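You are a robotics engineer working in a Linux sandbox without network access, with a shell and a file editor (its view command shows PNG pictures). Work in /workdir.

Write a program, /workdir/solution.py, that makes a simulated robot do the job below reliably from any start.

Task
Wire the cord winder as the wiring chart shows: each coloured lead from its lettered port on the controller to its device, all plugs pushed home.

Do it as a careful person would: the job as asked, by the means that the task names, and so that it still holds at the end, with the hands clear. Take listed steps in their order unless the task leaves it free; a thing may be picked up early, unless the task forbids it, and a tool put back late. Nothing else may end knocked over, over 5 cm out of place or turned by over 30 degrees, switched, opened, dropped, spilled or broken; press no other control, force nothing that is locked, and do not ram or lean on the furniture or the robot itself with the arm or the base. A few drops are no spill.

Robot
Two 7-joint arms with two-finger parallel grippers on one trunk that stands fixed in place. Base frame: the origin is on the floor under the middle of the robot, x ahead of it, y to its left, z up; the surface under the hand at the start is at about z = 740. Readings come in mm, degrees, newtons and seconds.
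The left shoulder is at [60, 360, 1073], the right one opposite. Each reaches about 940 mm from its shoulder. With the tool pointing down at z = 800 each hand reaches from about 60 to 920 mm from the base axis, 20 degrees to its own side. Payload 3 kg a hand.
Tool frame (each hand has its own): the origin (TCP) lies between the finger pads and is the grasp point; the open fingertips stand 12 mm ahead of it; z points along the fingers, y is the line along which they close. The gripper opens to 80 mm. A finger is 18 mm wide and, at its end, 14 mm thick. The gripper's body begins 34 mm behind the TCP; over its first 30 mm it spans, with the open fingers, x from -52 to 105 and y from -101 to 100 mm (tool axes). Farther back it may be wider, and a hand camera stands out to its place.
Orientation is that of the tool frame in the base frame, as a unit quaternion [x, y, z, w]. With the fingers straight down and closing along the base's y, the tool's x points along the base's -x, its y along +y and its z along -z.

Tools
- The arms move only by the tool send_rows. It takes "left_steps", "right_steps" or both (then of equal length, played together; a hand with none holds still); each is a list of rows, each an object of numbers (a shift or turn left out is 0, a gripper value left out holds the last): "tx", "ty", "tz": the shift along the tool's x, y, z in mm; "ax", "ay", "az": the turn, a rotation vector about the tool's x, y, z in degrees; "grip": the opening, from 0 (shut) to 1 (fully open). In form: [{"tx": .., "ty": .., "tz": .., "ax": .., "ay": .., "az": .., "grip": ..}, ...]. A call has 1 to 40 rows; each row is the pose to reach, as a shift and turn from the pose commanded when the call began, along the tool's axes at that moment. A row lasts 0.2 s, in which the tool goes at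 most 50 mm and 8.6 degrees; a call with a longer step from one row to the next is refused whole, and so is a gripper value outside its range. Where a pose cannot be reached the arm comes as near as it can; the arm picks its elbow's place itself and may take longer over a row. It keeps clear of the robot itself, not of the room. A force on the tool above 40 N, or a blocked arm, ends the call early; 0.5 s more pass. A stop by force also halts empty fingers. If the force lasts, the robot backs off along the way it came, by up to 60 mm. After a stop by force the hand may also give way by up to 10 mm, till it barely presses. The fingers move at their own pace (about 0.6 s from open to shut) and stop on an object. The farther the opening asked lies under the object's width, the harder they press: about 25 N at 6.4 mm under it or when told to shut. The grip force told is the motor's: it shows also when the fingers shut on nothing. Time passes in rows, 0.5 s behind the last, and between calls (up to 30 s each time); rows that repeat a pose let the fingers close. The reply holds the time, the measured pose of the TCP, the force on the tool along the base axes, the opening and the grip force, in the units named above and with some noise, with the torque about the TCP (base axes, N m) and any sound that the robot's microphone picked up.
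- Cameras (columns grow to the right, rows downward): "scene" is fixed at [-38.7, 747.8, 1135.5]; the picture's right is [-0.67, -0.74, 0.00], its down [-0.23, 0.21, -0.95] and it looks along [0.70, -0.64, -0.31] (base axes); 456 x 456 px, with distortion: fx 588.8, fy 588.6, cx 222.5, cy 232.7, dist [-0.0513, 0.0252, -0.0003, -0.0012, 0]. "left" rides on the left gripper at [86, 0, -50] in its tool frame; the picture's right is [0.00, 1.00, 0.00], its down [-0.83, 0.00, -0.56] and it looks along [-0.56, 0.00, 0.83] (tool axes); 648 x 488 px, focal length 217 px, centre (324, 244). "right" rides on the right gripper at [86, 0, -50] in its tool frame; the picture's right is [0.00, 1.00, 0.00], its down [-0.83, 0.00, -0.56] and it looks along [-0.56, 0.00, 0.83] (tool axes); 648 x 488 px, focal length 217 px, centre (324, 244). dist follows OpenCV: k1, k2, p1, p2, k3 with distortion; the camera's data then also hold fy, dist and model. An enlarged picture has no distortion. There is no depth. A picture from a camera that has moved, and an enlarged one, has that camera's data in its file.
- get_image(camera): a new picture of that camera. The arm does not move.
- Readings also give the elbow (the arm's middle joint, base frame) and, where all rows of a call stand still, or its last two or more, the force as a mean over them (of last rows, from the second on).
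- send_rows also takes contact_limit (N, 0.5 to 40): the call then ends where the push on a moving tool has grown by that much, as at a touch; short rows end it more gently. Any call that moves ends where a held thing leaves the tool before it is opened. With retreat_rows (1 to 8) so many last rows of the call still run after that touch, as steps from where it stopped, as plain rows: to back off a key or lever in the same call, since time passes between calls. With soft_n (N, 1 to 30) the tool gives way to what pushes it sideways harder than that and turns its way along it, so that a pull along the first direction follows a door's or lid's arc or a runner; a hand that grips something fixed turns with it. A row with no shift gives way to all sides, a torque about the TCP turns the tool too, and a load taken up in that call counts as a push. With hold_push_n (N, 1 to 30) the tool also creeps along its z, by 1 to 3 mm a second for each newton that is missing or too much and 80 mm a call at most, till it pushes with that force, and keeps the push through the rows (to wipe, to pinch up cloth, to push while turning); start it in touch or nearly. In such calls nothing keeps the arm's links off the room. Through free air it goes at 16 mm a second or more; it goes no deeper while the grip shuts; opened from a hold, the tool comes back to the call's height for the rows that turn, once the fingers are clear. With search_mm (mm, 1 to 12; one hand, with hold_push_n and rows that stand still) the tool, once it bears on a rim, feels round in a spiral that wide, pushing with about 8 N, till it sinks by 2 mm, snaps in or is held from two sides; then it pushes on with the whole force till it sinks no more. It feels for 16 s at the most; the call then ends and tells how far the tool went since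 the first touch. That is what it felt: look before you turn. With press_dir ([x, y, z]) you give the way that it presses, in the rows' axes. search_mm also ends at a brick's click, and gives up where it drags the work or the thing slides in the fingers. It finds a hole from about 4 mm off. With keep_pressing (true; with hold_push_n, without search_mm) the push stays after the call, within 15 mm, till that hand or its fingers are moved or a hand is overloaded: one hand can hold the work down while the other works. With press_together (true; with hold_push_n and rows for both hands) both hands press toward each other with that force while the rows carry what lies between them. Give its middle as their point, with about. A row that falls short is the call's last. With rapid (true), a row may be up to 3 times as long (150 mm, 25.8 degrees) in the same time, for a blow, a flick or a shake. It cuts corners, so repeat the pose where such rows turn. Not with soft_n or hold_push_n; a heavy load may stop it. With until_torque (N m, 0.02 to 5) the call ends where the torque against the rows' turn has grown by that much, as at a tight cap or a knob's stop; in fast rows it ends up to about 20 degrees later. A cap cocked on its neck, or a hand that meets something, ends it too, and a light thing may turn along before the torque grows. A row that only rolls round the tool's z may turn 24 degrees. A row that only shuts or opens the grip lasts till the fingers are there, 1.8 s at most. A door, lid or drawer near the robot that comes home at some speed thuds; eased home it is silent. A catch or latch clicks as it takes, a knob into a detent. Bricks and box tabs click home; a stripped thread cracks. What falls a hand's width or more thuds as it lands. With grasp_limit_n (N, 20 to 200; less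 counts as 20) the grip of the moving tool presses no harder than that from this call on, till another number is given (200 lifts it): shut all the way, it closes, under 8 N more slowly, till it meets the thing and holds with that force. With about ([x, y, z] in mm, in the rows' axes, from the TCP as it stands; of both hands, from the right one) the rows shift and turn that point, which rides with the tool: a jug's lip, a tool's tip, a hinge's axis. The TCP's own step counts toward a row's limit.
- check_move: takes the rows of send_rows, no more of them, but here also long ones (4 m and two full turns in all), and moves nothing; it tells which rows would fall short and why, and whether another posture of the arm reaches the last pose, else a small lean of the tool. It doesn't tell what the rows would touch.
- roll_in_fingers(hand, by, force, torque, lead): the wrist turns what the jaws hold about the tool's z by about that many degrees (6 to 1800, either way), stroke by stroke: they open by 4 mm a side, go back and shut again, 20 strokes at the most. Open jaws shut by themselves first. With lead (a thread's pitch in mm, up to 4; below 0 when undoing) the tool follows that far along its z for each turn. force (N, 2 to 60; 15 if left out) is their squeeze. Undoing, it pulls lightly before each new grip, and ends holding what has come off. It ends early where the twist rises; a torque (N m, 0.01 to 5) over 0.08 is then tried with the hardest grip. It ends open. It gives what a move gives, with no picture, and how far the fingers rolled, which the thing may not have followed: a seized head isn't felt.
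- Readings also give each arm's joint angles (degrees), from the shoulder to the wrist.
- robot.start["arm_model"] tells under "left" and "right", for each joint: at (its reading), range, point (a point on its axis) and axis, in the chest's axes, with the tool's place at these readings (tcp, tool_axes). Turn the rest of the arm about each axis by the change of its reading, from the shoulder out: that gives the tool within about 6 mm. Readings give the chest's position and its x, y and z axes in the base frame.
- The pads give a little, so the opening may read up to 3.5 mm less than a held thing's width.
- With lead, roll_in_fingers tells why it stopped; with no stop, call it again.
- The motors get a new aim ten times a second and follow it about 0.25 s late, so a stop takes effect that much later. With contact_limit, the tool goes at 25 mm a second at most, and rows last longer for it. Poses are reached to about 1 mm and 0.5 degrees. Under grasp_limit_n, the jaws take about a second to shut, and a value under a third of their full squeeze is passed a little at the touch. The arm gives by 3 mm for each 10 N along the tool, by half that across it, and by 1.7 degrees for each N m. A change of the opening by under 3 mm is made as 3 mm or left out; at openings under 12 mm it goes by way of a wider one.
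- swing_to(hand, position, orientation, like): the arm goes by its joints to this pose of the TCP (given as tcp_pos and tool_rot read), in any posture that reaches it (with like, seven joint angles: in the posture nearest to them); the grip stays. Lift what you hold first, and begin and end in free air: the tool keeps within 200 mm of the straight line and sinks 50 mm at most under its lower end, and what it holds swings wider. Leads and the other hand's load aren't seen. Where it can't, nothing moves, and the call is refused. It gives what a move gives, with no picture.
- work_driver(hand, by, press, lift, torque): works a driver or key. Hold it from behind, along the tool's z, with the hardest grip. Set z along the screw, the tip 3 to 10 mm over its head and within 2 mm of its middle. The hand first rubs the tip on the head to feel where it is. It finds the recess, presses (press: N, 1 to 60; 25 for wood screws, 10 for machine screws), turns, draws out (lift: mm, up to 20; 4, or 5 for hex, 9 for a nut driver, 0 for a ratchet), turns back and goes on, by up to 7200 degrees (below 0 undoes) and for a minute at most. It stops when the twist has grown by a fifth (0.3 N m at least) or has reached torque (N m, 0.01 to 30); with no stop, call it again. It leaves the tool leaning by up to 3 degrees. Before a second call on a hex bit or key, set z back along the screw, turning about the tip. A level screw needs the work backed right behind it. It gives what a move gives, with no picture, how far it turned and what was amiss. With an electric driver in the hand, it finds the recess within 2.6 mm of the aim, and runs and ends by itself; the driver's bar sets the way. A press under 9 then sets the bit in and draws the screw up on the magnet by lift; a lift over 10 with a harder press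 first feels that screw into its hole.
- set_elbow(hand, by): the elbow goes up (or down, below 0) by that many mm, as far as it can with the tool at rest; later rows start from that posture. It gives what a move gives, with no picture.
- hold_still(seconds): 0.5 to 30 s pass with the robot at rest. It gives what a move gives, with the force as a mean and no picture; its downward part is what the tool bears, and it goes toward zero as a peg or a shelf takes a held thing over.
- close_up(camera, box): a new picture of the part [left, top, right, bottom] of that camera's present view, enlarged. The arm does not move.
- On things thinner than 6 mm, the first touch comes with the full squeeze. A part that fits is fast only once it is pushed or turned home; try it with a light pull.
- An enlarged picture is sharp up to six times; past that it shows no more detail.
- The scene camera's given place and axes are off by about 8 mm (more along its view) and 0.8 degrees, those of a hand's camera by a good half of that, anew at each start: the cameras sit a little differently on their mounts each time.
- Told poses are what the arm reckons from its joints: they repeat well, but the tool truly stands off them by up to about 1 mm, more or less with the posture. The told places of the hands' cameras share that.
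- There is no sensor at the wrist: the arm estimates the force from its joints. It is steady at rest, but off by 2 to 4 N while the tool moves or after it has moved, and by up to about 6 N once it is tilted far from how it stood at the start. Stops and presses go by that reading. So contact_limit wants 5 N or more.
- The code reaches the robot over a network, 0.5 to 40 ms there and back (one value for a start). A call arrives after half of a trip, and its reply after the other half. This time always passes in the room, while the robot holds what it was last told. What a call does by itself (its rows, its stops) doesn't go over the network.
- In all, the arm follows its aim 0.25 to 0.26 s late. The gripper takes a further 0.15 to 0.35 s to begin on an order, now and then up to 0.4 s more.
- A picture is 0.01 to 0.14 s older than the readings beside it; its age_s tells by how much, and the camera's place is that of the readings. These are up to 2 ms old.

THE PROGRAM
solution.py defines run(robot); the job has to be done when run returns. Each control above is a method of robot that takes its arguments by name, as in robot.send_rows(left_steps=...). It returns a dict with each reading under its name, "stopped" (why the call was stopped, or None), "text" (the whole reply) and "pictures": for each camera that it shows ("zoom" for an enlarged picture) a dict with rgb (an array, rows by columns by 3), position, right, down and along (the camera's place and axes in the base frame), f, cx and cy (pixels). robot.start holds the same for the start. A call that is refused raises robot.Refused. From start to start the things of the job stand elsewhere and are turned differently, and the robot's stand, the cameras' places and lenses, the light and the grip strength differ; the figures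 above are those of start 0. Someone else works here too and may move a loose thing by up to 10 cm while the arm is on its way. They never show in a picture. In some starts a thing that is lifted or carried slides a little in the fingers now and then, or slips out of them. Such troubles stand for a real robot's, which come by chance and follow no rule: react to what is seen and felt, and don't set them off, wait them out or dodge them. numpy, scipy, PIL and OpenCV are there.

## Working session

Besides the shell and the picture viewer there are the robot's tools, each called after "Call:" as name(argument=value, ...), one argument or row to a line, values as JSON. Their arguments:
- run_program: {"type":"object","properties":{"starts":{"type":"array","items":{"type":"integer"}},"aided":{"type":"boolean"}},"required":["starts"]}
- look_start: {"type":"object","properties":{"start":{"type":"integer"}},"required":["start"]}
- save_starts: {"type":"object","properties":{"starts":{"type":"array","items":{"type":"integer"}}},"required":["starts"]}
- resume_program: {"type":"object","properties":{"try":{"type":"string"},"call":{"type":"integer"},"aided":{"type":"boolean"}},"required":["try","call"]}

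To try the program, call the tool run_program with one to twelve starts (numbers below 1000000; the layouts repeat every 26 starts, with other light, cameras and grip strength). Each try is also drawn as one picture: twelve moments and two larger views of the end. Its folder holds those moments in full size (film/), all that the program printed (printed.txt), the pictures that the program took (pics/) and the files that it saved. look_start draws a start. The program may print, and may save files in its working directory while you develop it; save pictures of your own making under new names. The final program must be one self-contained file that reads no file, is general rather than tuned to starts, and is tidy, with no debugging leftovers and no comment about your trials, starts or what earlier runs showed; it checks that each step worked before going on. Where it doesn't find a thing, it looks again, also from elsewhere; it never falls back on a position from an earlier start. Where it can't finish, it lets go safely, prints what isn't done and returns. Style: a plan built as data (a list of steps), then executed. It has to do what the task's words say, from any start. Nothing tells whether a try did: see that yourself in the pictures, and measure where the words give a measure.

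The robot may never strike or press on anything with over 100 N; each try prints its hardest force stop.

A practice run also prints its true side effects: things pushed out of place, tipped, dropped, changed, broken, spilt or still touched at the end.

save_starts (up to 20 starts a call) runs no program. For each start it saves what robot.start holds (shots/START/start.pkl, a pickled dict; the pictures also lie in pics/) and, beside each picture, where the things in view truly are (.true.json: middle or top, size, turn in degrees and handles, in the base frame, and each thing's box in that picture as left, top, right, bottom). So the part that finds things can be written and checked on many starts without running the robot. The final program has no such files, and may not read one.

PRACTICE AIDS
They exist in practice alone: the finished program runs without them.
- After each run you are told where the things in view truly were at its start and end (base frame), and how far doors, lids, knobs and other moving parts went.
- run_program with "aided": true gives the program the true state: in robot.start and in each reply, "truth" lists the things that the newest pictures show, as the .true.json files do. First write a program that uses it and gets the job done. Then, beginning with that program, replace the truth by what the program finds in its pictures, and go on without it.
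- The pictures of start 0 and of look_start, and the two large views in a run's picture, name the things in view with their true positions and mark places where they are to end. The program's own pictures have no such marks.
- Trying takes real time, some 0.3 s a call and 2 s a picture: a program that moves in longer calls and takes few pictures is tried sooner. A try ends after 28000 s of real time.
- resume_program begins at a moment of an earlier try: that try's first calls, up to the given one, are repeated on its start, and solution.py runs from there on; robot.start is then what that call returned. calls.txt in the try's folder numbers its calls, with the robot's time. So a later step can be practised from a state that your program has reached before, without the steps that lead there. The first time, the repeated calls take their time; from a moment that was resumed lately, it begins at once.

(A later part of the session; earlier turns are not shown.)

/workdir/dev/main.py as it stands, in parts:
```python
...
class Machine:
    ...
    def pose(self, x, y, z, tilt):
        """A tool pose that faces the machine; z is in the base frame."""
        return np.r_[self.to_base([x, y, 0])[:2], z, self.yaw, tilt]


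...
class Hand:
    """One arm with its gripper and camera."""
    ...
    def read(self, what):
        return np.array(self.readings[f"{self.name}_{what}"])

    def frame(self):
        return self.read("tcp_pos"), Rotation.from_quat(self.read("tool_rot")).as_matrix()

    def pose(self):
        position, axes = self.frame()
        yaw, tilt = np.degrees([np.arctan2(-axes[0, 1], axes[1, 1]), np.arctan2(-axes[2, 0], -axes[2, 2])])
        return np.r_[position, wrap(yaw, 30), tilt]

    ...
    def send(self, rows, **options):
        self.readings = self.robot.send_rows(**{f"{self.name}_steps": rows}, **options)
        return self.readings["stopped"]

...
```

```bash
cd /workdir && for s in 6 7; do echo "#### $s"; grep -v unreachable runs/013_start$s/log.txt | cut -c1-200; done; for s in 2 5; do echo "#### $s"; grep -E "^aim|drive|enter|^shift|^==" runs/013_start$s/log.txt | cut -c1-120; done
```

```text
#### 6
Machine(origin=array([788.1, 289.6, 781.3]), yaw=np.float64(-0.06640985846285717)) [array([ 89. ,   2.6, -49.6]), array([ 87.1,   0.6, -44.1])]
table 741.2511203458124 [np.float64(740.7452428104668), np.float64(740.4581256195396)]
== A yellow [ 688.9 -147.2  748.1] -100 0.89 1.2 None of 8 t 54.0 []
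shift yellow [ 688.9 -147.2  748.1] -100 to [ 655.6 -127.2  748.1] -85 (90, 15)
down right yellow seen [ 687.3 -147.4  748.1] -99 0.99 1.7 crowded True touched False [ 0.3 -0.9 -0.1 -0.1  0.2]
pinch width 29.0
== A yellow [ 654.7 -127.4  748.1] -82 0.89 1.4 right of 8 t 79.1 []
down right yellow seen [ 654.5 -127.2  748.1] -81 0.75 1.1 crowded True touched False [-0.1  0.5 -0.2  0.4  0. ]
grasp width 13.7 27.0
aim A rear [ 0.4  0.3 -0.8] pitch -0.25 clarity 0.87 0.49 holes [array([ 0. ,  0.9, -1. ])]
enter True depth 2.0 [-8.  -0.1  0.2  0.4 -0. ]
   drive load 19.0 past -4.8 [-19.   -3.4   1.6] False 
   drive load 22.9 past -4.3 [-22.9  -4.5   2.6] False 
   drive load 22.4 past -2.3 [-22.4  -4.3   2.4] False 
   drive load 24.2 past -2.2 [-24.2  -4.6   1.5] False 
   drive load 24.8 past -0.1 [-24.8  -4.1   1.8] False 
   drive load 25.5 past 1.0 [-25.5  -4.5   1.7] False 
   drive load 26.8 past 2.6 [-26.8  -5.7   1.6] False 
   drive load 21.7 past -5.2 [-21.7  -2.6   1.7] False 
   drive load 26.1 past -5.1 [-26.1  -3.9   2.3] False 
press False gap 5.3
SETBACK connect A the plug did not go home in A
== A yellow [791.9 110.1 748.1] -23 0.69 1.1 None of 8 t 135.1 []
SETBACK connect A the yellow plug cannot be reached where it lies
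== lamp yellow [768.2 398.2 748.1] 81 0.9 1.7 left of 8 t 135.1 ['red']
shift red [753.8 186.6 748.1] 88 to [668.  186.7 748.1] 88 (-90, 15)
down left red seen [752.2 187.1 748.1] 90 0.99 1.5 crowded True touched False [ 0.6 -0.5  0.1 -0.   0.1]
pinch width 29.3
== lamp yellow [768.5 397.7 748.1] 80 0.91 1.7 None of 8 t 161.7 []
shift yellow [768.5 397.7 748.1] 80 to [668.2 417.8 748.1] 80 (-90, 15)
down left yellow seen [766.9 397.2 748.1] 80 0.99 1.7 crowded True touched False [ 0.1 -0.3  0.3 -0.  -0.1]
pinch width 29.0
== lamp yellow [671.2 421.3 748.1] 95 0.91 1.7 left of 8 t 188.1 []
down left yellow seen [669.5 421.6 748.1] 96 0.73 1.1 crowded False touched False [ 0.4 -0.5  0.1 -0.  -0.1]
grasp width 13.9 27.3
aim lamp rear [-1.1  0.2 -1.1] pitch 0.25 clarity 0.91 0.65 holes [array([ 0. ,  0.4, -1.3])]
enter False depth 2.7 [-7.3 -0.4 -0.2  0.3 -0.2]
   drive load 14.3 past -1.3 [-14.3   1.2   5.2] True 
== C red [668.1 186.6 748.1] 88 0.97 1.1 left of 7 t 223.6 []
down left red seen [666.5 187.5 748.1] 89 0.73 0.9 crowded True touched False [-0.3  0.1  0.  -0.1 -0.2]
grasp width 13.9 26.6
aim C rear [-1.   0.1 -0.7] pitch -1.5 clarity 0.89 0.48 holes [array([ 0. ,  0.5, -1.4])]
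enter True depth 2.3 [-7.7 -0.4 -0.3  0.2 -0.1]
   drive load 21.1 past -4.6 [-21.1   1.7   2.6] False 
   drive load 22.8 past -3.6 [-22.8   1.8   3.2] False 
   drive load 22.2 past -2.0 [-22.2   2.9   2.5] False 
   drive load 22.9 past -0.7 [-22.9   2.6   3.2] False 
   drive load 23.1 past 0.9 [-23.1   3.    2.6] False 
   drive load 23.4 past 1.5 [-23.4   3.1   2.5] False 
   drive load 24.0 past 3.2 [-24.    2.4   2.3] False 
   drive load 25.3 past 5.0 [-25.3   5.6   1.1] False 
   drive load 23.3 past -4.8 [-23.3   3.8   2.4] False 
   drive load 26.3 past -4.7 [-26.3   3.9   3.3] False 
press False gap 4.8
SETBACK connect C the plug did not go home in C
== C red [ 712.6 -352.8  748.1] -99 0.99 1.7 None of 6 t 281.6 []
shift red [ 712.6 -352.8  748.1] -99 to [ 606.4 -332.7  748.1] -84 (90, 15)
down right red seen [ 711.5 -353.2  748.1] -99 0.99 1.6 crowded True touched False [-0.2  0.3 -0.2 -0.4 -0.2]
pinch width 29.0
== C red [ 606.9 -332.6  748.1] -86 0.99 1.7 right of 6 t 307.2 []
down right red seen [ 605.3 -332.6  748.1] -86 0.74 1.3 crowded False touched False [-0.3 -0.4 -0.2 -0.1 -0.1]
grasp width 13.9 27.1
SETBACK connect C the right arm falls short
== B blue [581.6 204.4 748.1] 98 0.98 1.4 left of 7 t 353.6 []
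down left blue seen [579.5 203.9 748.1] 99 0.75 1.0 crowded False touched False [ 0.2  0.6 -0.1  0.3  0.1]
grasp width 13.7 26.5
aim B rear [-1.9  0.3 -0.4] pitch -4.0 clarity 0.65 0.22 holes [array([ 0. ,  0.5, -1.3])]
enter False depth 4.8 [-25.2  -0.4  -0.5   0.1  -0.1]
   drive load 16.5 past -3.2 [-16.5   4.7   2.7] True 
== sensor white [627.7 352.  748.1] 89 0.89 1.0 left of 5 t 395.5 []
down left white seen [626.  352.5 748.1] 89 0.66 0.5 crowded False touched False [-0.1  0.   0.3  0.2  0. ]
grasp width 13.9 26.8
aim sensor rear [-0.7  0.1 -2.4] pitch 2.25 clarity 0.84 0.73 holes [array([ 0. ,  0.3, -1.4])]
enter False depth 4.4 [-25.6  -0.1  -0.1   0.2   0. ]
   drive load 13.5 past -1.4 [-13.5   1.2   1.7] True 
== D white [ 613.2 -204.4  748.1] -93 0.9 1.0 right of 4 t 431.9 []
down right white seen [ 611.6 -204.3  748.1] -93 0.71 0.8 crowded False touched False [ 0.6  0.1 -0.5 -0.1 -0.3]
grasp width 13.9 27.1
aim D rear [-1.2  0.2 -0.7] pitch 0.0 clarity 0.85 0.57 holes [array([ 0. ,  0.6, -0.6])]
enter False depth 3.9 [-26.1   0.   -0.4   0.4  -0.1]
   drive load 12.2 past -1.2 [-12.2  -1.1   2.1] True 
== counter blue [ 671.5 -336.3  748.1] -84 0.98 1.7 right of 4 t 471.9 []
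down right blue seen [ 669.8 -337.5  748.1] -84 0.75 1.1 crowded False touched False [-0.1  0.7  0.7 -0.  -0.2]
grasp width 13.9 26.3
aim counter rear [ 0.7  0.2 -1.6] pitch 3.5 clarity 0.88 0.43 holes [array([ 0. ,  0.9, -1. ])]
enter False depth 4.7 [-25.3   0.    0.3  -0.   -0.1]
   drive load 12.5 past -1.8 [-12.5  -1.6   1.1] False 
   drive load 12.3 past -0.1 [-12.3  -1.    0. ] True 
== motor red [665.7 -66.7 748.1] 42 0.75 1.0 right of 2 t 507.9 []
down right red seen [665.  -66.4 748.1] 40 0.45 0.4 crowded True touched False [ 0.2 -0.1  0.2 -0.2 -0. ]
grasp width 13.7 27.1
aim motor rear [-2.7  0.1 -0.1] pitch -1.25 clarity 0.88 0.58 holes [array([ 0. ,  0.5, -1.1])]
enter False depth 2.8 [-7.2  0.3 -0.8 -0.   0. ]
   drive load 16.0 past -2.5 [-16.   -0.4   0.7] False 
   drive load 16.4 past -1.5 [-16.4  -0.1  -0.1] False 
   drive load 17.7 past -0.5 [-17.7   0.1  -0.3] False 
   drive load 18.3 past 0.7 [-18.3  -0.2   0.2] False 
   drive load 10.5 past 4.7 [-10.5   0.8  -2.3] True 
SETBACK connect A no loose yellow plug is in sight
== C red [756.1 -13.3 748.1] -34 0.83 0.9 None of 2 t 547.8 []
SETBACK connect C the red plug cannot be reached where it lies
gap red 1.0 1.15
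gap blue 0.0 1.43
gap white -1.0 1.5
gap blue 1.0 1.28
gap white 0.5 1.54
gap yellow 1.5 1.57
#### 7
Machine(origin=array([785.3, 390.9, 777.8]), yaw=np.float64(0.14404152737543985)) [array([ 87.6,  -0.4, -49.8]), array([ 89.8,   1.7, -53. ])]
table 737.8222945837277 [np.float64(739.85103673416), np.float64(740.2510201954854)]
== A yellow [681.3 -93.5 747.6] -96 0.93 1.3 None of 8 t 54.1 []
shift yellow [681.3 -93.5 747.6] -96 to [644.5 -83.6 747.6] -81 (90, 15)
down right yellow seen [682.5 -95.2 747.6] -96 0.99 1.7 crowded True touched False [0.4 0.4 0.1 0.3 0.1]
pinch width 29.2
== A yellow [643.3 -83.6 747.6] -81 0.95 1.3 left of 8 t 77.9 []
down left yellow seen [645.2 -81.9 747.6] -80 0.75 1.1 crowded True touched False [ 0.2  0.4 -0.  -0.1 -0.1]
grasp width 13.6 30.6
aim A rear [ 1.7  0.3 -1.3] pitch -0.25 clarity 0.84 0.41 holes [array([-0. ,  0.6,  1.2])]
enter False depth 3.3 [-6.7 -0.2  0.1 -0.2 -0. ]
   drive load 13.9 past -2.4 [-13.9  -0.8   2.6] False 
   drive load 16.8 past -2.2 [-16.8  -0.6   3.6] False 
   drive load 19.9 past -2.1 [-19.9  -0.7   3.5] False 
   drive load 20.2 past -0.6 [-20.2  -1.4   1.9] False 
   drive load 23.3 past 0.5 [-23.3  -0.3   2.7] False 
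   drive load 24.3 past 1.2 [-24.3  -0.3   2.3] False 
   drive load 23.7 past 3.1 [-23.7  -1.2   2.3] False 
   drive load 27.5 past 3.8 [-27.5   0.    3.2] False 
   drive load 15.6 past -2.5 [-15.6   1.6   0.1] False 
   drive load 17.8 past -2.4 [-17.8   1.8   0.1] False 
   drive load 23.5 past -2.2 [-23.5   2.8   0.4] False 
   drive load 26.2 past -2.1 [-26.2   2.7   0.1] False 
press False gap 2.3
SETBACK connect A the plug did not go home in A
== A yellow [788.5 208.  747.6] -25 0.63 1.1 None of 9 t 137.5 []
SETBACK connect A the yellow plug cannot be reached where it lies
== lamp yellow [714.6 453.3 747.6] 85 0.95 1.7 None of 9 t 137.5 []
shift yellow [714.6 453.3 747.6] 85 to [667.2 453.2 747.6] 85 (-90, 15)
down left yellow seen [714.9 453.7 747.6] 85 0.99 1.7 crowded True touched False [ 0.2  0.3  0.2 -0.  -0.3]
pinch width 29.2
== lamp yellow [668.3 455.1 747.6] 95 0.97 1.7 left of 8 t 164.8 []
down left yellow seen [669.9 454.3 747.6] 94 0.74 0.9 crowded False touched False [ 0.   0.1 -0.2  0.1 -0.1]
grasp width 14.0 29.4
aim lamp rear [ 0.2  0.1 -0.1] pitch -0.75 clarity 0.90 0.55 holes [array([-0. ,  0.8,  0.7])]
enter False depth 3.1 [-6.9 -0.5  0.3  0.   0.2]
   drive load 16.0 past -0.7 [-16.   -0.5   3.6] False 
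   drive load 14.9 past 0.6 [-14.9  -1.5   1.7] True 
== C red [728.5 274.  747.6] 65 0.99 1.5 None of 7 t 201.3 []
shift red [728.5 274.  747.6] 65 to [667.6 283.8 747.6] 65 (-90, 15)
down left red seen [729.3 275.  747.6] 64 0.99 1.7 crowded True touched False [ 0.3  0.3  0.1 -0.1  0.3]
pinch width 29.2
== C red [665.6 284.  747.6] 67 0.98 1.3 left of 8 t 226.9 []
down left red seen [667.4 284.6 747.6] 67 0.75 1.0 crowded True touched False [-0.2 -0.3 -0.1  0.1  0.4]
grasp width 13.6 29.8
aim C rear [-0.2  0.2  0.3] pitch -2.25 clarity 0.83 0.57 holes [array([-0. ,  0.6,  1. ])]
enter False depth 2.8 [-7.2  0.2 -0.8  0.1 -0. ]
   drive load 13.3 past -1.3 [-13.3   1.7   3. ] True 
== B blue [630.3 307.5 747.6] 89 0.98 1.4 left of 6 t 265.6 []
down left blue seen [631.4 308.6 747.6] 88 0.74 1.1 crowded True touched False [ 0.3  0.1 -0.  -0.1  0.2]
grasp width 13.6 30.1
aim B rear [ 0.1  0.1 -2.3] pitch 0.5 clarity 0.83 0.45 holes [array([-0. ,  0.6,  0.5])]
enter False depth 4.4 [-25.6  -0.2   0.1  -0.1  -0.2]
   drive load 1.2 past -1.2 [-1.2  2.   0.4] False  the force on the tool changed by as muc
   drive load 11.4 past -0.7 [-11.4  -0.1   0. ] False 
   drive load 11.0 past 0.7 [-11.    0.3  -0.2] True 
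press True gap -0.6
== sensor white [595.8 438.7 747.6] 92 0.91 1.0 left of 5 t 315.5 []
down left white seen [596.9 439.4 747.6] 92 0.72 1.0 crowded False touched False [-0.1  0.2  0.3  0.1 -0.1]
grasp width 13.6 29.9
aim sensor rear [-3.   0.2 -0.1] pitch -0.75 clarity 0.84 0.67 holes [array([-0. ,  0.8,  0.8])]
enter False depth 4.1 [-25.9  -0.    0.1  -0.1  -0.1]
   drive load 19.5 past -3.3 [-19.5   3.1   3.4] False 
   drive load 19.6 past -2.0 [-19.6   3.1   3.3] False 
   drive load 19.5 past -0.6 [-19.5   3.3   4.8] False 
   drive load 20.0 past 0.8 [-20.    3.3   5. ] False 
   drive load 19.6 past 2.3 [-19.6   3.3   5.4] True 
== D white [ 570.2 -111.1  747.6] -105 0.91 0.7 right of 4 t 355.9 []
down right white seen [ 570.3 -110.3  747.6] -105 0.71 0.7 crowded True touched False [ 0.2 -0.1  0.2 -0.1  0.1]
grasp width 13.6 29.8
aim D rear [-0.3 -0.1 -0.7] pitch -0.5 clarity 0.58 0.74 holes [array([ 0. , -0.8,  1. ])]
enter False depth 4.0 [-26.   -0.1   0.2   0.3  -0.3]
   drive load 13.9 past -1.6 [-13.9  -2.9   2. ] False 
   drive load 13.4 past 0.4 [-13.4  -1.9   2.1] True 
== counter blue [ 614.  -243.3  747.6] -91 0.96 1.6 right of 3 t 396.5 []
down right blue seen [ 614.9 -242.8  747.6] -91 0.74 1.1 crowded False touched False [ 1.   0.1  0.5 -0.1 -0.2]
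grasp width 13.6 29.8
aim counter rear [ 0.4 -0.2 -1.1] pitch -0.25 clarity 0.88 0.53 holes [array([ 0. , -0.8,  1. ])]
enter False depth 4.8 [-25.2  -0.3   0.2   0.2  -0.1]
   drive load 23.2 past -4.9 [-23.2  -2.3   5.9] False 
   drive load 22.9 past -3.5 [-22.9  -2.4   6.1] False 
   drive load 23.0 past -1.6 [-23.   -3.1   6. ] False 
   drive load 21.6 past 0.4 [-21.6  -2.4   4.9] True 
== motor red [ 662.6 -259.3  747.6] -92 0.98 1.7 right of 2 t 435.3 []
down right red seen [ 663.3 -258.5  747.6] -92 0.75 1.0 crowded False touched False [-0.1 -0.5  1.   0.2 -0. ]
grasp width 14.0 29.6
aim motor rear [ 0.8 -0.1 -1.3] pitch 2.75 clarity 0.90 0.67 holes [array([ 0. , -0.8,  1.5])]
enter False depth 3.0 [-7.   0.2  0.3  0.1 -0.2]
   drive load 10.4 past -0.4 [-10.4  -1.    2.8] True 
== A yellow [788.8 207.8 747.6] -25 0.63 1.1 None of 1 t 470.8 []
SETBACK connect A the yellow plug cannot be reached where it lies
gap red -1.0 1.5
gap blue -0.5 1.48
gap white 0.0 1.37
gap red 1.0 1.4
gap blue 1.0 1.38
gap white -1.5 1.62
gap yellow 0.5 1.52
#### 2
== A yellow [ 598.4 -195.9  747.4] -101 0.88 1.1 None of 8 t 53.7 []
shift yellow [ 598.4 -195.9  747.4] -101 to [ 565.2 -235.9  747.4] -86 (90, 15)
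== A yellow [ 565.1 -234.8  747.4] -86 0.94 1.4 right of 8 t 78.3 []
aim A rear [-0.3  0.1 -0.7] pitch 0.5 clarity 0.89 0.56 holes [array([ 0. ,  0.4, -0.4])]
enter False depth 3.4 [-6.6  0.2  0.7  0.1 -0.3]
   drive load 10.3 past -0.3 [-10.3  -2.2   3.8] True 
== lamp yellow [660.5 300.9 747.4] 84 0.97 1.7 None of 7 t 118.2 []
shift yellow [660.5 300.9 747.4] 84 to [566.4 310.9 747.4] 84 (-90, 15)
== lamp yellow [564.5 314.3 747.4] 96 0.95 1.7 left of 7 t 143.8 []
aim lamp rear [-0.6 -0.1 -0.6] pitch 0.25 clarity 0.90 0.56 holes [array([0. , 0.2, 0.1])]
enter True depth 3.1 [-6.9 -0.4 -0.1  0.4  0.3]
   drive load 10.6 past -1.2 [-10.6   0.7   1.6] True 
== C red [624.7 132.9 747.4] 84 0.96 1.6 None of 6 t 179.6 []
shift red [624.7 132.9 747.4] 84 to [512.3 103.  747.4] 84 (-90, 15)
== C red [511.9 105.5 747.4] 98 0.94 1.5 left of 6 t 204.5 []
aim C rear [-0.5 -0.2 -0.8] pitch -0.25 clarity 0.88 0.47 holes [array([ 0. ,  0.2, -0.1])]
enter False depth 2.7 [-7.3 -0.2  0.6 -0.2 -0.4]
   drive load 9.1 past -0.4 [-9.1  3.8  2.4] True 
== B blue [558.3 148.5 747.4] 87 0.96 1.5 left of 5 t 243.6 []
aim B rear [ 1.  -0.  -0.7] pitch 0.25 clarity 0.81 0.32 holes [array([ 0. ,  0.1, -0.2])]
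enter False depth 4.1 [-25.9   0.1   0.1  -0.1   0. ]
   drive load 10.3 past -0.4 [-10.3   3.6   2. ] True 
== sensor white [491.4 338.4 747.4] 92 0.85 1.0 left of 4 t 282.4 []
aim sensor rear [-2.  -0.1 -0.5] pitch 0.0 clarity 0.86 0.64 holes [array([ 0. ,  0. , -0.3])]
enter False depth 5.0 [-25.   -0.3  -0.2   0.1   0. ]
   drive load 10.7 past -1.5 [-10.7   1.8   3.6] True 
== D white [ 508.9 -213.   747.4] -90 0.86 0.9 right of 3 t 320.4 []
aim D rear [-2.   0.1 -0.6] pitch -0.25 clarity 0.88 0.67 holes [array([ 0. ,  0.3, -0.2])]
enter False depth 4.8 [-25.2   0.1  -0.3  -0.    0.1]
   drive load 11.3 past -1.2 [-11.3  -0.8   2.8] True 
== counter blue [ 552.9 -400.2  747.4] -91 0.99 1.7 right of 3 t 358.0 []
aim counter rear [ 0.4  0.1 -0.9] pitch 0.75 clarity 0.86 0.26 holes [array([ 0. ,  0.3, -0.2])]
enter False depth 4.5 [-25.5   0.4  -0.    0.2  -0.1]
   drive load 12.8 past -0.9 [-12.8   2.5   1.6] True 
== motor red [ 616.4 -416.7  747.4] -97 0.99 1.7 None of 2 t 393.7 []
shift red [ 616.4 -416.7  747.4] -97 to [ 566.1 -406.7  747.4] -82 (90, 15)
== motor red [ 564.6 -407.6  747.4] -86 0.98 1.7 right of 1 t 417.4 []
aim motor rear [-0.6  0.2 -0.6] pitch -0.25 clarity 0.88 0.46 holes [array([ 0. ,  0.3, -0.4])]
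enter False depth 2.8 [-7.2  0.5  0.3 -0.1 -0. ]
   drive load 10.4 past -0.3 [-10.4   1.7   0.2] True 
#### 5
== A yellow [ 696.7 -154.3  747.2] -95 0.95 1.2 None of 8 t 53.9 ['red']
shift red [750.2 225.7 747.2] 86 to [671.7 236.  747.2] 71 (-90, 15)
== A yellow [ 696.4 -154.8  747.2] -95 0.94 0.9 None of 8 t 79.1 []
shift yellow [ 696.4 -154.8  747.2] -95 to [ 652.2 -154.6  747.2] -80 (90, 15)
== A yellow [ 652.9 -154.8  747.2] -80 0.95 0.8 right of 8 t 102.6 []
aim A rear [ 0.   0.2 -0.6] pitch 2.5 clarity 0.87 0.64 holes [array([ 0. ,  0.4, -0.4])]
enter False depth 3.0 [-7.   0.3  0.2 -0.1 -0.2]
   drive load 14.5 past -0.5 [-14.5  -5.8   2.7] True 
== lamp yellow [720.1 384.  747.2] 86 0.97 1.7 None of 9 t 145.1 []
shift yellow [720.1 384.  747.2] 86 to [666.2 384.2 747.2] 86 (-90, 15)
== lamp yellow [665.4 385.6 747.2] 94 0.97 1.7 left of 8 t 169.8 []
aim lamp rear [-0.1 -0.1 -0.9] pitch 0.0 clarity 0.89 0.59 holes [array([0. , 0.4, 0.1])]
enter True depth 2.8 [-7.2 -0.1 -0.1 -0.  -0.1]
   drive load 12.6 past -1.0 [-12.6   2.2   0.2] True 
== C red [649.7 236.6 747.2] 103 0.96 0.8 None of 6 t 206.2 []
shift red [649.7 236.6 747.2] 103 to [593.5 196.9 747.2] 88 (-102, 5)
== C red [595.3 197.1 747.2] 88 0.94 1.5 left of 6 t 231.6 []
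aim C rear [-0.6 -0.  -0.4] pitch -0.5 clarity 0.89 0.61 holes [array([ 0. ,  0.5, -0.1])]
enter False depth 2.8 [-7.2 -0.3  0.5  0.   0.1]
   drive load 9.3 past -0.7 [-9.3  2.8  2.8] True 
== B blue [630.1 244.4 747.2] 84 0.98 1.5 left of 5 t 271.6 []
aim B rear [-0.7 -0.1 -0.4] pitch -0.25 clarity 0.86 0.46 holes [array([0. , 0.7, 0.2])]
enter False depth 4.5 [-25.5  -0.1  -0.3   0.2   0.1]
   drive load 15.9 past -2.3 [-15.9   2.4   1.2] False 
   drive load 16.7 past -0.9 [-16.7   2.6   1.5] True 
== sensor white [585.5 405.  747.2] 90 0.89 1.0 left of 4 t 313.8 []
aim sensor rear [-0.5 -0.1 -0.7] pitch 0.5 clarity 0.84 0.73 holes [array([ 0. ,  0.5, -0.1])]
enter False depth 4.8 [-25.2  -0.2   0.2   0.2   0.1]
   drive load 12.5 past -1.1 [-12.5  -0.3   3.8] True 
== D white [ 578.6 -145.   747.2] -90 0.91 0.8 right of 3 t 350.3 ['red']
shift red [740.7 -80.8 747.2] -111 to [670.5 -80.6 747.2] -76 (90, 15)
== D white [ 579.  -144.6  747.2] -91 0.79 0.5 right of 3 t 378.6 []
aim D rear [-1.8  0.  -0.3] pitch 0.0 clarity 0.81 0.71 holes [array([ 0. ,  0.2, -0.5])]
enter False depth 4.2 [-25.8   0.3  -0.2   0.2   0. ]
   drive load 13.0 past -1.8 [-13.   -3.    0.9] False 
   drive load 13.3 past -0.6 [-13.3  -2.7   1.2] True 
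== counter blue [ 586.8 -302.7  747.2] -98 0.97 1.7 right of 2 t 418.5 []
aim counter rear [-1.2  0.1 -0.5] pitch 0.5 clarity 0.88 0.48 holes [array([ 0. ,  0.7, -0.5])]
enter False depth 3.6 [-26.4   0.1   0.2   0.2  -0.2]
   drive load 8.9 past -0.4 [-8.9 -0.5  1.8] True 
== motor red [667.6 -87.8 747.2] -116 0.9 1.2 None of 1 t 455.5 []
shift red [667.6 -87.8 747.2] -116 to [628.5 -67.6 747.2] -56 (90, 15)
== motor red [620.1 -90.2 747.2] -103 0.91 1.3 right of 1 t 484.7 []
aim motor rear [-0.7  0.2 -0.6] pitch 0.5 clarity 0.85 0.64 holes [array([ 0. ,  0.8, -0.5])]
enter False depth 3.0 [-7.   0.6  0.1 -0.3  0.1]
   drive load 9.3 past -0.0 [-9.3 -0.7  1.2] True 
```

```bash
cd /workdir && sed -n 50,100p runs/013_start0/calls.txt | cut -c1-220; ls runs/013_start0 | head -40; cat dev/xlib.py | head -60; cat dev/e8.py
```

```text
50 79.9 s send_rows
51 79.9 s get_image
52 79.9 s get_image
53 81.1 s check_move
54 83.0 s send_rows
55 86.9 s send_rows
56 88.2 s send_rows
57 88.2 s close_up
58 89.8 s send_rows
59 91.7 s send_rows
60 92.8 s send_rows
61 100.4 s send_rows
62 103.5 s send_rows
63 103.5 s close_up
64 105.5 s send_rows
65 107.2 s send_rows
66 108.7 s send_rows
67 109.4 s send_rows
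68 110.1 s send_rows
69 111.0 s send_rows
70 113.0 s send_rows
71 114.3 s send_rows
72 115.2 s send_rows
73 116.1 s send_rows
74 117.2 s send_rows
75 119.1 s send_rows
76 119.9 s send_rows
77 120.6 s send_rows
78 121.5 s send_rows
79 122.4 s send_rows
80 124.3 s send_rows
81 125.9 s send_rows
82 126.8 s send_rows
83 131.3 s send_rows
84 133.8 s send_rows
85 135.5 s send_rows
86 135.5 s get_image
87 135.6 s get_image
88 137.0 s check_move
89 138.1 s send_rows
90 140.4 s send_rows
91 141.8 s send_rows
92 142.7 s send_rows
93 142.7 s close_up
94 143.5 s send_rows
95 148.0 s send_rows
96 150.0 s send_rows
97 151.3 s send_rows
98 151.3 s get_image
99 151.3 s get_image
100 152.8 s check_move
aim03_A.jpg
aim03_A.pkl
aim07_lamp.jpg
aim07_lamp.pkl
aim09_C.jpg
aim09_C.pkl
aim11_B.jpg
aim11_B.pkl
aim13_sensor.jpg
aim13_sensor.pkl
aim15_D.jpg
aim15_D.pkl
aim18_counter.jpg
aim18_counter.pkl
aim21_motor.jpg
aim21_motor.pkl
calls.txt
film
film.png
log.txt
map01_A.jpg
map02_A.jpg
map04_A.jpg
map05_lamp.jpg
map06_lamp.jpg
map08_C.jpg
map10_B.jpg
map12_sensor.jpg
map14_D.jpg
map16_counter.jpg
map17_counter.jpg
map19_motor.jpg
map20_motor.jpg
map22_end.jpg
pics
printed.txt
solution.py
import numpy as np, pickle, time, os
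from scipy.spatial.transform import Rotation as Rot
np.set_printoptions(precision=2,suppress=True,linewidth=200)
DOWN=np.diag([-1.,1.,-1.])
def ori(yaw=0,tilt=0):
    return Rot.from_euler('z',yaw,degrees=True).as_matrix()@Rot.from_euler('y',-tilt,degrees=True).as_matrix()@DOWN
class B:
    def __init__(s,robot):
        s.r=robot; s.last=robot.start; s.log=[]
        if 'left_tcp_pos' not in s.last: s.last=robot.hold_still(seconds=0.5)
    def pose(s,h): return np.array(s.last[h+'_tcp_pos']),Rot.from_quat(s.last[h+'_tool_rot']).as_matrix()
    def show(s,h,tag):
        L=s.last
        print(tag,h,'t',L['time'],'pos',L[h+'_tcp_pos'],'F',L[h+'_ft_force'],'w',L[h+'_width'],'g',L[h+'_grip_force'],'stop',L['stopped'],{k:v for k,v in L.items() if not k.startswith(('left_','right_','chest','left j','right j')) and k not in('text','truth','pictures','time','stopped')})
    def move(s,h,p,R,grip=None,step=30,hold=1,**kw):
        p0,R0=s.pose(h); d=R0.T@(np.array(p,float)-p0); a=Rot.from_matrix(R0.T@R).as_rotvec(degrees=True)
        n=int(max(1,np.ceil(np.linalg.norm(d)/step),np.ceil(np.linalg.norm(a)/7)))
        rows=[]
        for i in list(range(1,n+1))+[n]*hold:
            r=dict(zip(['tx','ty','tz','ax','ay','az'],map(float,np.r_[d,a]*i/n)))
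            if grip is not None: r['grip']=grip
            rows.append(r)
        t=time.time()
        s.last=s.r.send_rows(**{h+'_steps':rows},**kw)
        p1,R1=s.pose(h)
        s.show(h,f'move {np.array(p)} err {p1-p} {Rot.from_matrix(R1@R.T).as_rotvec(degrees=True)} ({time.time()-t:.1f}s)')
        return s.last
    def grip(s,h,w,**kw):
        s.last=s.r.send_rows(**{h+'_steps':[{'grip':w/80}]},**kw); s.show(h,f'grip {w}')
    def still(s,h,t=0.5):
        s.last=s.r.hold_still(seconds=t); s.show(h,'still')
    def pic(s,cam,box=None,tag=''):
        r=s.r.get_image(camera=cam) if box is None else s.r.close_up(camera=cam,box=[int(x) for x in box])
        p=list(r['pictures'].values())[0]
        s.log.append(dict(tag=tag,cam=cam,box=box,pic=p,read={k:v for k,v in r.items() if k!='pictures'},last={k:v for k,v in s.last.items() if k!='pictures'}))
        s.truth=r.get('truth')
        return p
    def save(s): pickle.dump(s.log,open('log.pkl','wb'))
def run(robot):
    for n in('left','right'):
        h=Hand(robot,n); print(h.pose(),h.read('ft_force'),h.read('width'),h.read('joint angles'),h.read('elbow'))
    robot.get_image(camera='right'); robot.get_image(camera='left'); robot.close_up(camera='scene',box=[130,130,400,400])
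```

```bash
cd /workdir && cat > dev/e9.py <<'EOF'
def truth_of(robot, cam, name):
    r = robot.get_image(camera=cam)
    return [t for t in r.get("truth", []) if name in str(t.get("name", t))]
def run(robot):
    np.set_printoptions(precision=2)
    h = Hand(robot, "right")
    p0 = h.pose(); f0 = h.read("ft_force"); t0 = h.read("ft_torque")
    print(p0, f0)
    print(truth_of(robot, "right", "yellow plug"))
    for i in range(22):
        step = 2.0 if i < 3 else 1.0
        h.send([dict(zip(("tx","ty","tz"), map(float, np.array([step,0,0]) @ h.frame()[1])))])
        f = h.read("ft_force") - f0
        tr = truth_of(robot, "right", "yellow plug") if i % 2 == 0 else []
        print(i, h.pose() - p0, f, h.read("ft_torque") - t0, h.read("width"), h.readings.get("heard"), (h.readings["stopped"] or "")[:60], [t.get("middle") for t in tr])
        if h.readings["stopped"]: break
EOF
cat dev/main.py dev/hooks.py dev/e9.py > solution.py
```

```text
(no output)
```

Call:
resume_program(
  try="013_start0",
  call=64,
  aided=true,
)

```text
start 0: the program ran to its end; ended at 121 s after 34 calls; force stops 0; side effects: yellow lead b is still touched; picture: runs/014_start0/film.png
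truly, at the start (base frame, mm): red lead middle [635.0, 146.0, 743.0]; red plug middle [626.0, 424.0, 747.0], turned 2.0 degrees; red plug middle [673.0, -124.0, 748.0], turned -144.0 degrees; blue lead middle [548.0, 95.0, 743.0]; blue plug middle [550.0, 382.0, 747.0], turned 1.0 degrees; blue plug middle [544.0, -194.0, 747.0], turned 1.0 degrees; yellow lead middle [618.0, 48.0, 744.0]; yellow plug middle [586.0, 323.0, 747.0], turned -174.0 degrees; yellow plug middle [654.0, -227.0, 747.0], turned 9.0 degrees; white lead middle [491.0, 153.0, 743.0]; white plug middle [492.0, 441.0, 747.0], turned 1.0 degrees; white plug middle [489.0, -135.0, 747.0], turned 175.0 degrees
truly, at the end (base frame, mm): red lead middle [625.0, 143.0, 744.0]; red plug middle [626.0, 420.0, 748.0], turned 2.0 degrees; red plug middle [666.0, -121.0, 748.0], turned -146.0 degrees; blue lead middle [548.0, 95.0, 743.0]; blue plug middle [550.0, 382.0, 748.0], turned 1.0 degrees; blue plug middle [544.0, -194.0, 747.0], turned 4.0 degrees; yellow lead middle [593.0, 119.0, 753.0]; yellow plug middle [563.0, 281.0, 749.0], turned -146.0 degrees; yellow plug middle [669.0, 159.0, 779.0], turned 110.0 degrees; white lead middle [491.0, 153.0, 743.0]; white plug middle [492.0, 441.0, 747.0], turned 1.0 degrees; white plug middle [489.0, -135.0, 747.0], turned 57.0 degrees; wiring chart middle [889.0, 154.0, 873.0], turned -94.0 degrees; new cork brake disc middle [567.0, 780.0, 745.0], turned -90.0 degrees; scrap tray middle [717.0, 810.0, 752.0], turned -90.0 degrees
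[651.4  159.3  792.     0.    21.32] [ 0.2  1.2 -1.2]
[{'name': 'yellow plug', 'centre': [565.0, 282.0, 748.0], 'size': [15.0, 15.0, 50.0], 'yaw': -110.0, 'tilt': 93, 'foot_top_z': [739.0, 757.0]}, {'name': 'yellow plug', 'centre': [658.0, 159.0, 780.0], 'size': [15.0, 15.0, 50.0], 'yaw': 88.0, 'tilt': 90, 'foot_top_z': [771.0, 789.0]}]
0 [2.3 0.5 0.5 0.  0. ] [-0.3  0.2 -0.7] [ 0.13 -0.09 -0.09] 13.7 None  [None, None]
1 [4.4 0.  0.2 0.  0. ] [-1.2  0.4  1.1] [ 0.06 -0.09  0.  ] 13.7 None  []
2 [ 5.6  -0.1   0.4  -0.02  0.  ] [-4.  -0.5  0.6] [ 0.07 -0.2  -0.12] 13.7 None  [None, None]
3 [ 5.8  -0.1   0.4  -0.02 -0.11] [-4.8 -0.9  0.8] [ 0.08 -0.2  -0.12] 13.7 None  []
4 [ 6.3  -0.2   0.4  -0.04 -0.11] [-7.  -1.8  1.3] [ 0.05 -0.26 -0.13] 13.7 None  [None, None]
5 [ 6.8  -0.2   0.4  -0.04 -0.11] [-7.1 -2.2  1.7] [-0.01 -0.23 -0.15] 13.7 None  []
6 [ 6.8  -0.1   0.4  -0.04 -0.23] [-8.3 -2.7  1.8] [-0.02 -0.22 -0.16] 13.7 None  [None, None]
7 [ 7.7   0.1   0.3  -0.15 -0.22] [-9.9 -2.7  3.1] [-0.22 -0.14 -0.14] 13.7 None  []
8 [ 8.    0.3   0.   -0.18 -0.34] [-12.6  -3.6   3. ] [-0.23 -0.1  -0.16] 13.7 None  [None, None]
9 [ 8.4   0.4  -0.2  -0.04 -0.34] [-13.7  -2.9   3.1] [-0.16 -0.15 -0.1 ] 13.7 None  []
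10 [ 8.9   0.4  -0.8  -0.18 -0.45] [-15.3  -4.4   2.2] [-0.08 -0.11 -0.06] 13.7 None  [None, None]
11 [ 9.3   0.3  -0.8  -0.17 -0.47] [-16.5  -4.3   1.2] [-0.02  0.02 -0.1 ] 13.7 None  []
12 [ 9.3   0.3  -0.8  -0.17 -0.47] [-17.4  -4.5   1.3] [-0.02  0.02 -0.1 ] 13.7 None  [None, None]
13 [10.    0.6  -1.3  -0.17 -0.58] [-20.1  -4.2   1.9] [-0.12 -0.07 -0.14] 13.7 None  []
14 [10.2   0.7  -1.6  -0.17 -0.58] [-21.5  -5.2   2.8] [-0.14  0.02 -0.05] 13.7 None  [None, None]
15 [10.9   0.9  -1.9  -0.17 -0.81] [-23.1  -6.4   3.6] [-0.32  0.17 -0.04] 13.7 None  []
16 [11.3   0.8  -2.   -0.31 -0.92] [-23.8  -6.9   3.5] [-0.34  0.18 -0.04] 14.0 None  [None, None]
17 [13.1   0.3  -2.4  -0.19 -0.81] [-23.1  -5.2   3.2] [-0.16  0.09 -0.02] 13.7 None  []
18 [13.6   0.3  -2.4  -0.19 -0.81] [-22.9  -4.2   2.9] [-0.2   0.09 -0.04] 13.7 None  [None, None]
19 [13.4   0.2  -2.4  -0.19 -0.92] [-25.5  -5.3   3.7] [-0.21  0.1  -0.06] 13.7 None  []
20 [14.8   0.3  -2.5  -0.19 -0.92] [-25.5  -6.6   3. ] [-0.14  0.22 -0.04] 13.7 None  [None, None]
21 [16.1   0.3  -2.5  -0.19 -0.92] [-27.3  -8.3   3.2] [-0.03  0.11 -0.21] 13.7 None  []
```

```bash
cd /workdir && cat > dev/e9.py <<'EOF'
def run(robot):
    np.set_printoptions(precision=2)
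    h = Hand(robot, "right")
    p0 = h.pose(); f0 = h.read("ft_force"); t0 = h.read("ft_torque")
    R = h.frame()[1]
    def go(shift, turn=(0,0,0), tag=""):
        row = dict(zip(("tx","ty","tz","ax","ay","az"), map(float, np.r_[np.array(shift) @ R, np.array(turn) @ R])))
        h.send([row]*3, about=[float(v) for v in np.array([28,0,-12.]) @ R])
        print(tag, h.pose() - p0, h.read("ft_force") - f0, h.read("ft_torque") - t0, h.readings.get("heard"), (h.readings["stopped"] or "")[:60])
    for s in (4, 3, 2, 2, 1.5): go([s,0,0], tag="x")
    for name, sh, tu in (("z+", [0,0,1.5], [0,0,0]), ("z-", [0,0,-1.5], [0,0,0]), ("y+", [0,1.5,0], [0,0,0]), ("y-", [0,-1.5,0], [0,0,0]),
                         ("p+", [0,0,0], [0,3,0]), ("p-", [0,0,0], [0,-3,0]), ("w+", [0,0,0], [0,0,3]), ("w-", [0,0,0], [0,0,-3])):
        go(sh, tu, name); go(-np.array(sh), -np.array(tu), "  back")
    r = robot.close_up(camera="right", box=[224,169,424,319])
    print([t for t in r["truth"] if "yellow plug" in t["name"]])
EOF
cat dev/main.py dev/hooks.py dev/e9.py > solution.py
```

```text
(no output)
```

Call:
resume_program(
  try="013_start0",
  call=64,
  aided=true,
)

```text
start 0: the program ran to its end; ended at 129 s after 22 calls; force stops 0; side effects: yellow lead b is still touched; picture: runs/015_start0/film.png
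truly, at the start (base frame, mm): red lead middle [635.0, 146.0, 743.0]; red plug middle [626.0, 424.0, 747.0], turned 2.0 degrees; red plug middle [673.0, -124.0, 748.0], turned -144.0 degrees; blue lead middle [548.0, 95.0, 743.0]; blue plug middle [550.0, 382.0, 747.0], turned 1.0 degrees; blue plug middle [544.0, -194.0, 747.0], turned 1.0 degrees; yellow lead middle [618.0, 48.0, 744.0]; yellow plug middle [586.0, 323.0, 747.0], turned -174.0 degrees; yellow plug middle [654.0, -227.0, 747.0], turned 9.0 degrees; white lead middle [491.0, 153.0, 743.0]; white plug middle [492.0, 441.0, 747.0], turned 1.0 degrees; white plug middle [489.0, -135.0, 747.0], turned 175.0 degrees
truly, at the end (base frame, mm): red lead middle [625.0, 143.0, 744.0]; red plug middle [626.0, 420.0, 748.0], turned 2.0 degrees; red plug middle [666.0, -121.0, 748.0], turned -146.0 degrees; blue lead middle [548.0, 95.0, 743.0]; blue plug middle [550.0, 382.0, 748.0], turned 1.0 degrees; blue plug middle [544.0, -194.0, 747.0], turned 4.0 degrees; yellow lead middle [592.0, 119.0, 754.0]; yellow plug middle [564.0, 282.0, 749.0], turned -145.0 degrees; yellow plug middle [667.0, 159.0, 779.0], turned 98.0 degrees; white lead middle [491.0, 153.0, 743.0]; white plug middle [492.0, 441.0, 747.0], turned 1.0 degrees; white plug middle [489.0, -135.0, 747.0], turned 57.0 degrees; wiring chart middle [889.0, 154.0, 873.0], turned -94.0 degrees; new cork brake disc middle [567.0, 780.0, 745.0], turned -90.0 degrees; scrap tray middle [717.0, 810.0, 752.0], turned -90.0 degrees
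x [3.7 0.3 0.3 0.  0. ] [0.2 1.3 0. ] [-0.13  0.08 -0.03] None 
x [ 5.7  -0.1   0.4  -0.02 -0.11] [-4.7 -2.9  2. ] [ 0.11 -0.16  0.06] None 
x [ 6.8   0.    0.3  -0.04 -0.11] [-8.6 -1.7  2.3] [-0.14 -0.19 -0.08] None 
x [ 8.    0.2   0.2  -0.15 -0.22] [-10.9  -3.1   3.2] [-0.19 -0.24 -0.28] None 
x [ 8.5   0.3  -0.1  -0.04 -0.34] [-14.   -4.7   3.1] [ 0.03 -0.19 -0.16] None 
z+ [ 8.4   0.1   0.2  -0.06 -0.34] [-13.3  -5.3   1.9] [ 0.03 -0.18 -0.18] None 
  back [ 8.4   0.2  -0.1  -0.18 -0.34] [-13.6  -5.6   3.2] [ 0.02 -0.2  -0.2 ] None 
z- [ 8.7   0.6  -1.   -0.18 -0.22] [-13.3  -6.    4.3] [ 0.05 -0.19 -0.04] None 
  back [ 8.8   0.5  -1.   -0.18 -0.34] [-13.1  -5.7   2.9] [ 0.04 -0.14 -0.03] None 
y+ [ 8.9   0.7  -1.1  -0.31 -0.45] [-14.8  -7.7   3.9] [ 0.01 -0.08 -0.01] None 
  back [ 8.9   0.6  -1.1  -0.18 -0.34] [-12.8  -5.9   3.2] [ 0.02 -0.09  0.05] None 
y- [ 8.9   0.4  -1.1   0.07 -0.34] [-11.   -2.1   2.6] [-0.01  0.    0.15] None 
  back [ 8.9   0.5  -1.1  -0.06 -0.34] [-12.7  -4.3   3.9] [-0.01 -0.04  0.02] None 
p+ [ 9.5   0.1   0.3   0.21 -3.01] [-11.   -3.9   1.3] [ 0.01  0.08 -0.02] None 
  back [ 9.    0.6  -1.1  -0.08 -0.45] [-12.5  -3.7   2.6] [ 0.03 -0.04 -0.07] None 
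p- [ 8.5  0.3 -2.6  0.2  2.7] [-8.3 -2.2  1.3] [0.18 0.05 0.13] None 
  back [ 9.3   0.3  -0.9   0.07 -0.45] [-11.2  -4.4   1.9] [0.05 0.23 0.  ] None 
w+ [ 9.6  -1.2  -1.3   3.08 -0.12] [-11.   -3.1   1. ] [-0.08 -0.05 -0.04] None 
  back [ 9.4   0.3  -1.1   0.09 -0.23] [-9.5 -4.5  0.8] [ 0.18 -0.03 -0.11] None 
w- [ 9.7   1.6  -1.1  -2.74 -0.56] [-6.4 -2.2 -1.5] [0.17 0.06 0.07] None 
  back [ 9.6   0.2  -1.4   0.2  -0.11] [-9.6 -2.9  1.3] [ 0.13  0.06 -0.07] None 
[{'name': 'yellow plug', 'centre': [564.0, 282.0, 749.0], 'size': [15.0, 15.0, 50.0], 'yaw': -145.0, 'tilt': 96, 'foot_top_z': [737.0, 761.0]}, {'name': 'yellow plug', 'centre': [667.0, 159.0, 779.0], 'size': [15.0, 15.0, 50.0], 'yaw': 98.0, 'tilt': 92, 'foot_top_z': [770.0, 789.0]}]
```

```bash
cd /workdir && cat > dev/e9.py <<'EOF'
def run(robot):
    np.set_printoptions(precision=2)
    h = Hand(robot, "right")
    p0 = h.pose(); f0 = h.read("ft_force"); t0 = h.read("ft_torque")
    R = h.frame()[1]
    def go(shift, turn=(0,0,0), tag=""):
        row = dict(zip(("tx","ty","tz","ax","ay","az"), map(float, np.r_[np.array(shift) @ R, np.array(turn) @ R])))
        h.send([row]*2)
        print(tag, h.pose() - p0, h.read("ft_force") - f0, h.read("ft_torque") - t0, h.readings.get("heard"), (h.readings["stopped"] or "")[:60])
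    go([0,0,0.6])
    for s in (4, 3): go([s,0,0], tag="x")
    for i in range(14):
        go([1.5,-0.15,0.35], tag="x")
        if h.readings.get("heard") or h.readings["stopped"]: break
    r = robot.close_up(camera="right", box=[224,169,424,319])
    print([t for t in r["truth"] if "yellow plug" in t["name"]])
EOF
cat dev/main.py dev/hooks.py dev/e9.py > solution.py
```

```text
(no output)
```

Call:
resume_program(
  try="013_start0",
  call=64,
  aided=true,
)

```text
start 0: the program ran to its end; ended at 118 s after 15 calls; force stops 0; side effects: yellow lead b is still touched; picture: runs/016_start0/film.png
truly, at the start (base frame, mm): red lead middle [635.0, 146.0, 743.0]; red plug middle [626.0, 424.0, 747.0], turned 2.0 degrees; red plug middle [673.0, -124.0, 748.0], turned -144.0 degrees; blue lead middle [548.0, 95.0, 743.0]; blue plug middle [550.0, 382.0, 747.0], turned 1.0 degrees; blue plug middle [544.0, -194.0, 747.0], turned 1.0 degrees; yellow lead middle [618.0, 48.0, 744.0]; yellow plug middle [586.0, 323.0, 747.0], turned -174.0 degrees; yellow plug middle [654.0, -227.0, 747.0], turned 9.0 degrees; white lead middle [491.0, 153.0, 743.0]; white plug middle [492.0, 441.0, 747.0], turned 1.0 degrees; white plug middle [489.0, -135.0, 747.0], turned 175.0 degrees
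truly, at the end (base frame, mm): red lead middle [625.0, 143.0, 744.0]; red plug middle [626.0, 420.0, 748.0], turned 2.0 degrees; red plug middle [666.0, -121.0, 748.0], turned -146.0 degrees; blue lead middle [548.0, 95.0, 743.0]; blue plug middle [550.0, 382.0, 748.0], turned 1.0 degrees; blue plug middle [544.0, -194.0, 747.0], turned 5.0 degrees; yellow lead middle [593.0, 119.0, 755.0]; yellow plug middle [564.0, 282.0, 749.0], turned -144.0 degrees; yellow plug middle [671.0, 159.0, 781.0], turned 73.0 degrees; white lead middle [491.0, 153.0, 743.0]; white plug middle [492.0, 441.0, 747.0], turned 1.0 degrees; white plug middle [489.0, -135.0, 747.0], turned 57.0 degrees; wiring chart middle [889.0, 154.0, 873.0], turned -94.0 degrees; new cork brake disc middle [567.0, 780.0, 745.0], turned -90.0 degrees; scrap tray middle [717.0, 810.0, 752.0], turned -90.0 degrees
 [0.  0.1 1.  0.  0. ] [-0.9 -0.5 -0.6] [ 0.11 -0.14 -0.05] None 
x [4.1  0.5  1.2  0.   0.11] [-0.5 -1.6  0.4] [ 0.14 -0.17  0.12] None 
x [ 5.9   0.5   1.3  -0.02  0.  ] [-5.4 -2.4  2.3] [ 0.15 -0.25  0.04] None 
x [ 6.9   0.4   1.2  -0.04 -0.11] [-6.7 -3.1  1.8] [ 0.13 -0.2   0.01] None 
x [ 7.4   0.3   1.3  -0.04 -0.23] [-7.8 -2.4  1.8] [ 0.04 -0.16 -0.02] None 
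x [ 7.8   0.2   1.4   0.09 -0.23] [-9.6 -2.   1.8] [ 0.06 -0.12  0.  ] None 
x [ 8.3   0.2   1.5  -0.04 -0.45] [-11.9  -3.1   1.4] [-0.02 -0.02 -0.14] None 
x [ 8.7   0.2   1.6   0.07 -0.47] [-14.6  -2.9   2.1] [ 0.   -0.01 -0.16] None 
x [ 9.2   0.2   1.5  -0.04 -0.47] [-17.6  -3.7   1.7] [ 0.   -0.06 -0.1 ] None 
x [ 9.4   0.2   1.5   0.07 -0.7 ] [-19.9  -2.5   1. ] [ 0.01  0.02 -0.07] None 
x [11.5   0.1   1.3   0.07 -0.7 ] [-20.6  -2.4   0.5] [ 0.1   0.01 -0.04] None 
x [12.4   0.2   1.3   0.07 -0.81] [-21.2  -3.4  -0.1] [0.08 0.06 0.03] None 
x [12.7   0.3   1.4   0.05 -0.92] [-23.6  -4.2   0.2] [0.07 0.08 0.02] None 
x [14.9   0.3   1.5   0.07 -0.81] [-20.4  -2.2  -0.6] [-0.02  0.14 -0.01] snap 
[{'name': 'yellow plug', 'centre': [564.0, 282.0, 749.0], 'size': [15.0, 15.0, 50.0], 'yaw': -144.0, 'tilt': 96, 'foot_top_z': [737.0, 761.0]}, {'name': 'yellow plug', 'centre': [671.0, 159.0, 781.0], 'size': [15.0, 15.0, 50.0], 'yaw': 73.0, 'tilt': 86, 'foot_top_z': [771.0, 792.0]}]
```

```bash
cd /workdir && cat dev/grid.py; ls runs/013_start3/pics | wc -l; ls runs/013_start3/pics | tr '\n' ' ' | cut -c1-2500; ls runs/013_start3/*.jpg
```

```text
import sys,cv2,numpy as np
# usage: grid.py out cols [-r] [-s scale] files...
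a=sys.argv[1:]; out=a.pop(0); cols=int(a.pop(0)); rot=False; sc=1
while a[0].startswith('-'):
    o=a.pop(0)
    if o=='-r': rot=True
    if o=='-s': sc=float(a.pop(0))
ims=[]
for f in a:
    im=cv2.imread(f)
    if rot and 'scene' not in f: im=im[::-1,::-1].copy()
    im=cv2.resize(im,None,fx=sc,fy=sc,interpolation=cv2.INTER_AREA if sc<1 else cv2.INTER_CUBIC)
    cv2.putText(im,f.split('/')[-1][:-4],(4,16),0,0.55,(0,255,255),1)
    ims.append(im)
H=max(i.shape[0] for i in ims); W=max(i.shape[1] for i in ims)
ims=[cv2.copyMakeBorder(i,0,H-i.shape[0],0,W-i.shape[1],0) for i in ims]
while len(ims)%cols: ims.append(ims[0]*0)
cv2.imwrite(out,np.vstack([np.hstack(ims[i:i+cols]) for i in range(0,len(ims),cols)]))
138
000_left.json 000_left.png 000_right.json 000_right.png 000_scene.json 000_scene.png 002_left.json 002_left.png 004_right.json 004_right.png 007_left.json 007_left.png 009_left.json 009_left.png 012_left.json 012_left.png 015_right.json 015_right.png 017_right.json 017_right.png 019_right.json 019_right.png 025_left.json 025_left.png 026_right.json 026_right.png 041_left.json 041_left.png 042_right.json 042_right.png 049_zoom.json 049_zoom.png 061_left.json 061_left.png 062_right.json 062_right.png 068_zoom.json 068_zoom.png 076_zoom.json 076_zoom.png 091_left.json 091_left.png 092_right.json 092_right.png 097_zoom.json 097_zoom.png 104_zoom.json 104_zoom.png 114_left.json 114_left.png 115_right.json 115_right.png 120_zoom.json 120_zoom.png 131_left.json 131_left.png 132_right.json 132_right.png 137_zoom.json 137_zoom.png 144_zoom.json 144_zoom.png 157_left.json 157_left.png 158_right.json 158_right.png 166_zoom.json 166_zoom.png 179_left.json 179_left.png 180_right.json 180_right.png 185_zoom.json 185_zoom.png 192_zoom.json 192_zoom.png 205_left.json 205_left.png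 206_right.json 206_right.png 212_zoom.json 212_zoom.png 219_zoom.json 219_zoom.png 232_left.json 232_left.png 233_right.json 233_right.png 238_zoom.json 238_zoom.png 245_zoom.json 245_zoom.png 258_left.json 258_left.png 259_right.json 259_right.png 264_zoom.json 264_zoom.png 271_zoom.json 271_zoom.png 287_left.json 287_left.png 288_right.json 288_right.png 292_zoom.json 292_zoom.png 299_zoom.json 299_zoom.png 308_left.json 308_left.png 309_right.json 309_right.png 315_zoom.json 315_zoom.png 320_left.json 320_left.png 321_right.json 321_right.png 329_zoom.json 329_zoom.png 343_left.json 343_left.png 344_right.json 344_right.png 349_zoom.json 349_zoom.png 358_left.json 358_left.png 359_right.json 359_right.png 366_zoom.json 366_zoom.png 377_left.json 377_left.png 378_right.json 378_right.png 383_zoom.json 383_zoom.png 
runs/013_start3/aim03_A.jpg
runs/013_start3/aim05_lamp.jpg
runs/013_start3/aim08_lamp.jpg
runs/013_start3/aim11_C.jpg
runs/013_start3/aim13_B.jpg
runs/013_start3/aim15_sensor.jpg
runs/013_start3/aim17_D.jpg
runs/013_start3/aim19_counter.jpg
runs/013_start3/map01_A.jpg
runs/013_start3/map02_A.jpg
runs/013_start3/map04_lamp.jpg
runs/013_start3/map06_lamp.jpg
runs/013_start3/map07_lamp.jpg
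runs/013_start3/map09_C.jpg
runs/013_start3/map10_C.jpg
runs/013_start3/map12_B.jpg
runs/013_start3/map14_sensor.jpg
runs/013_start3/map16_D.jpg
runs/013_start3/map18_counter.jpg
runs/013_start3/map20_motor.jpg
runs/013_start3/map21_motor.jpg
runs/013_start3/map22_motor.jpg
runs/013_start3/map23_motor.jpg
runs/013_start3/map24_motor.jpg
```

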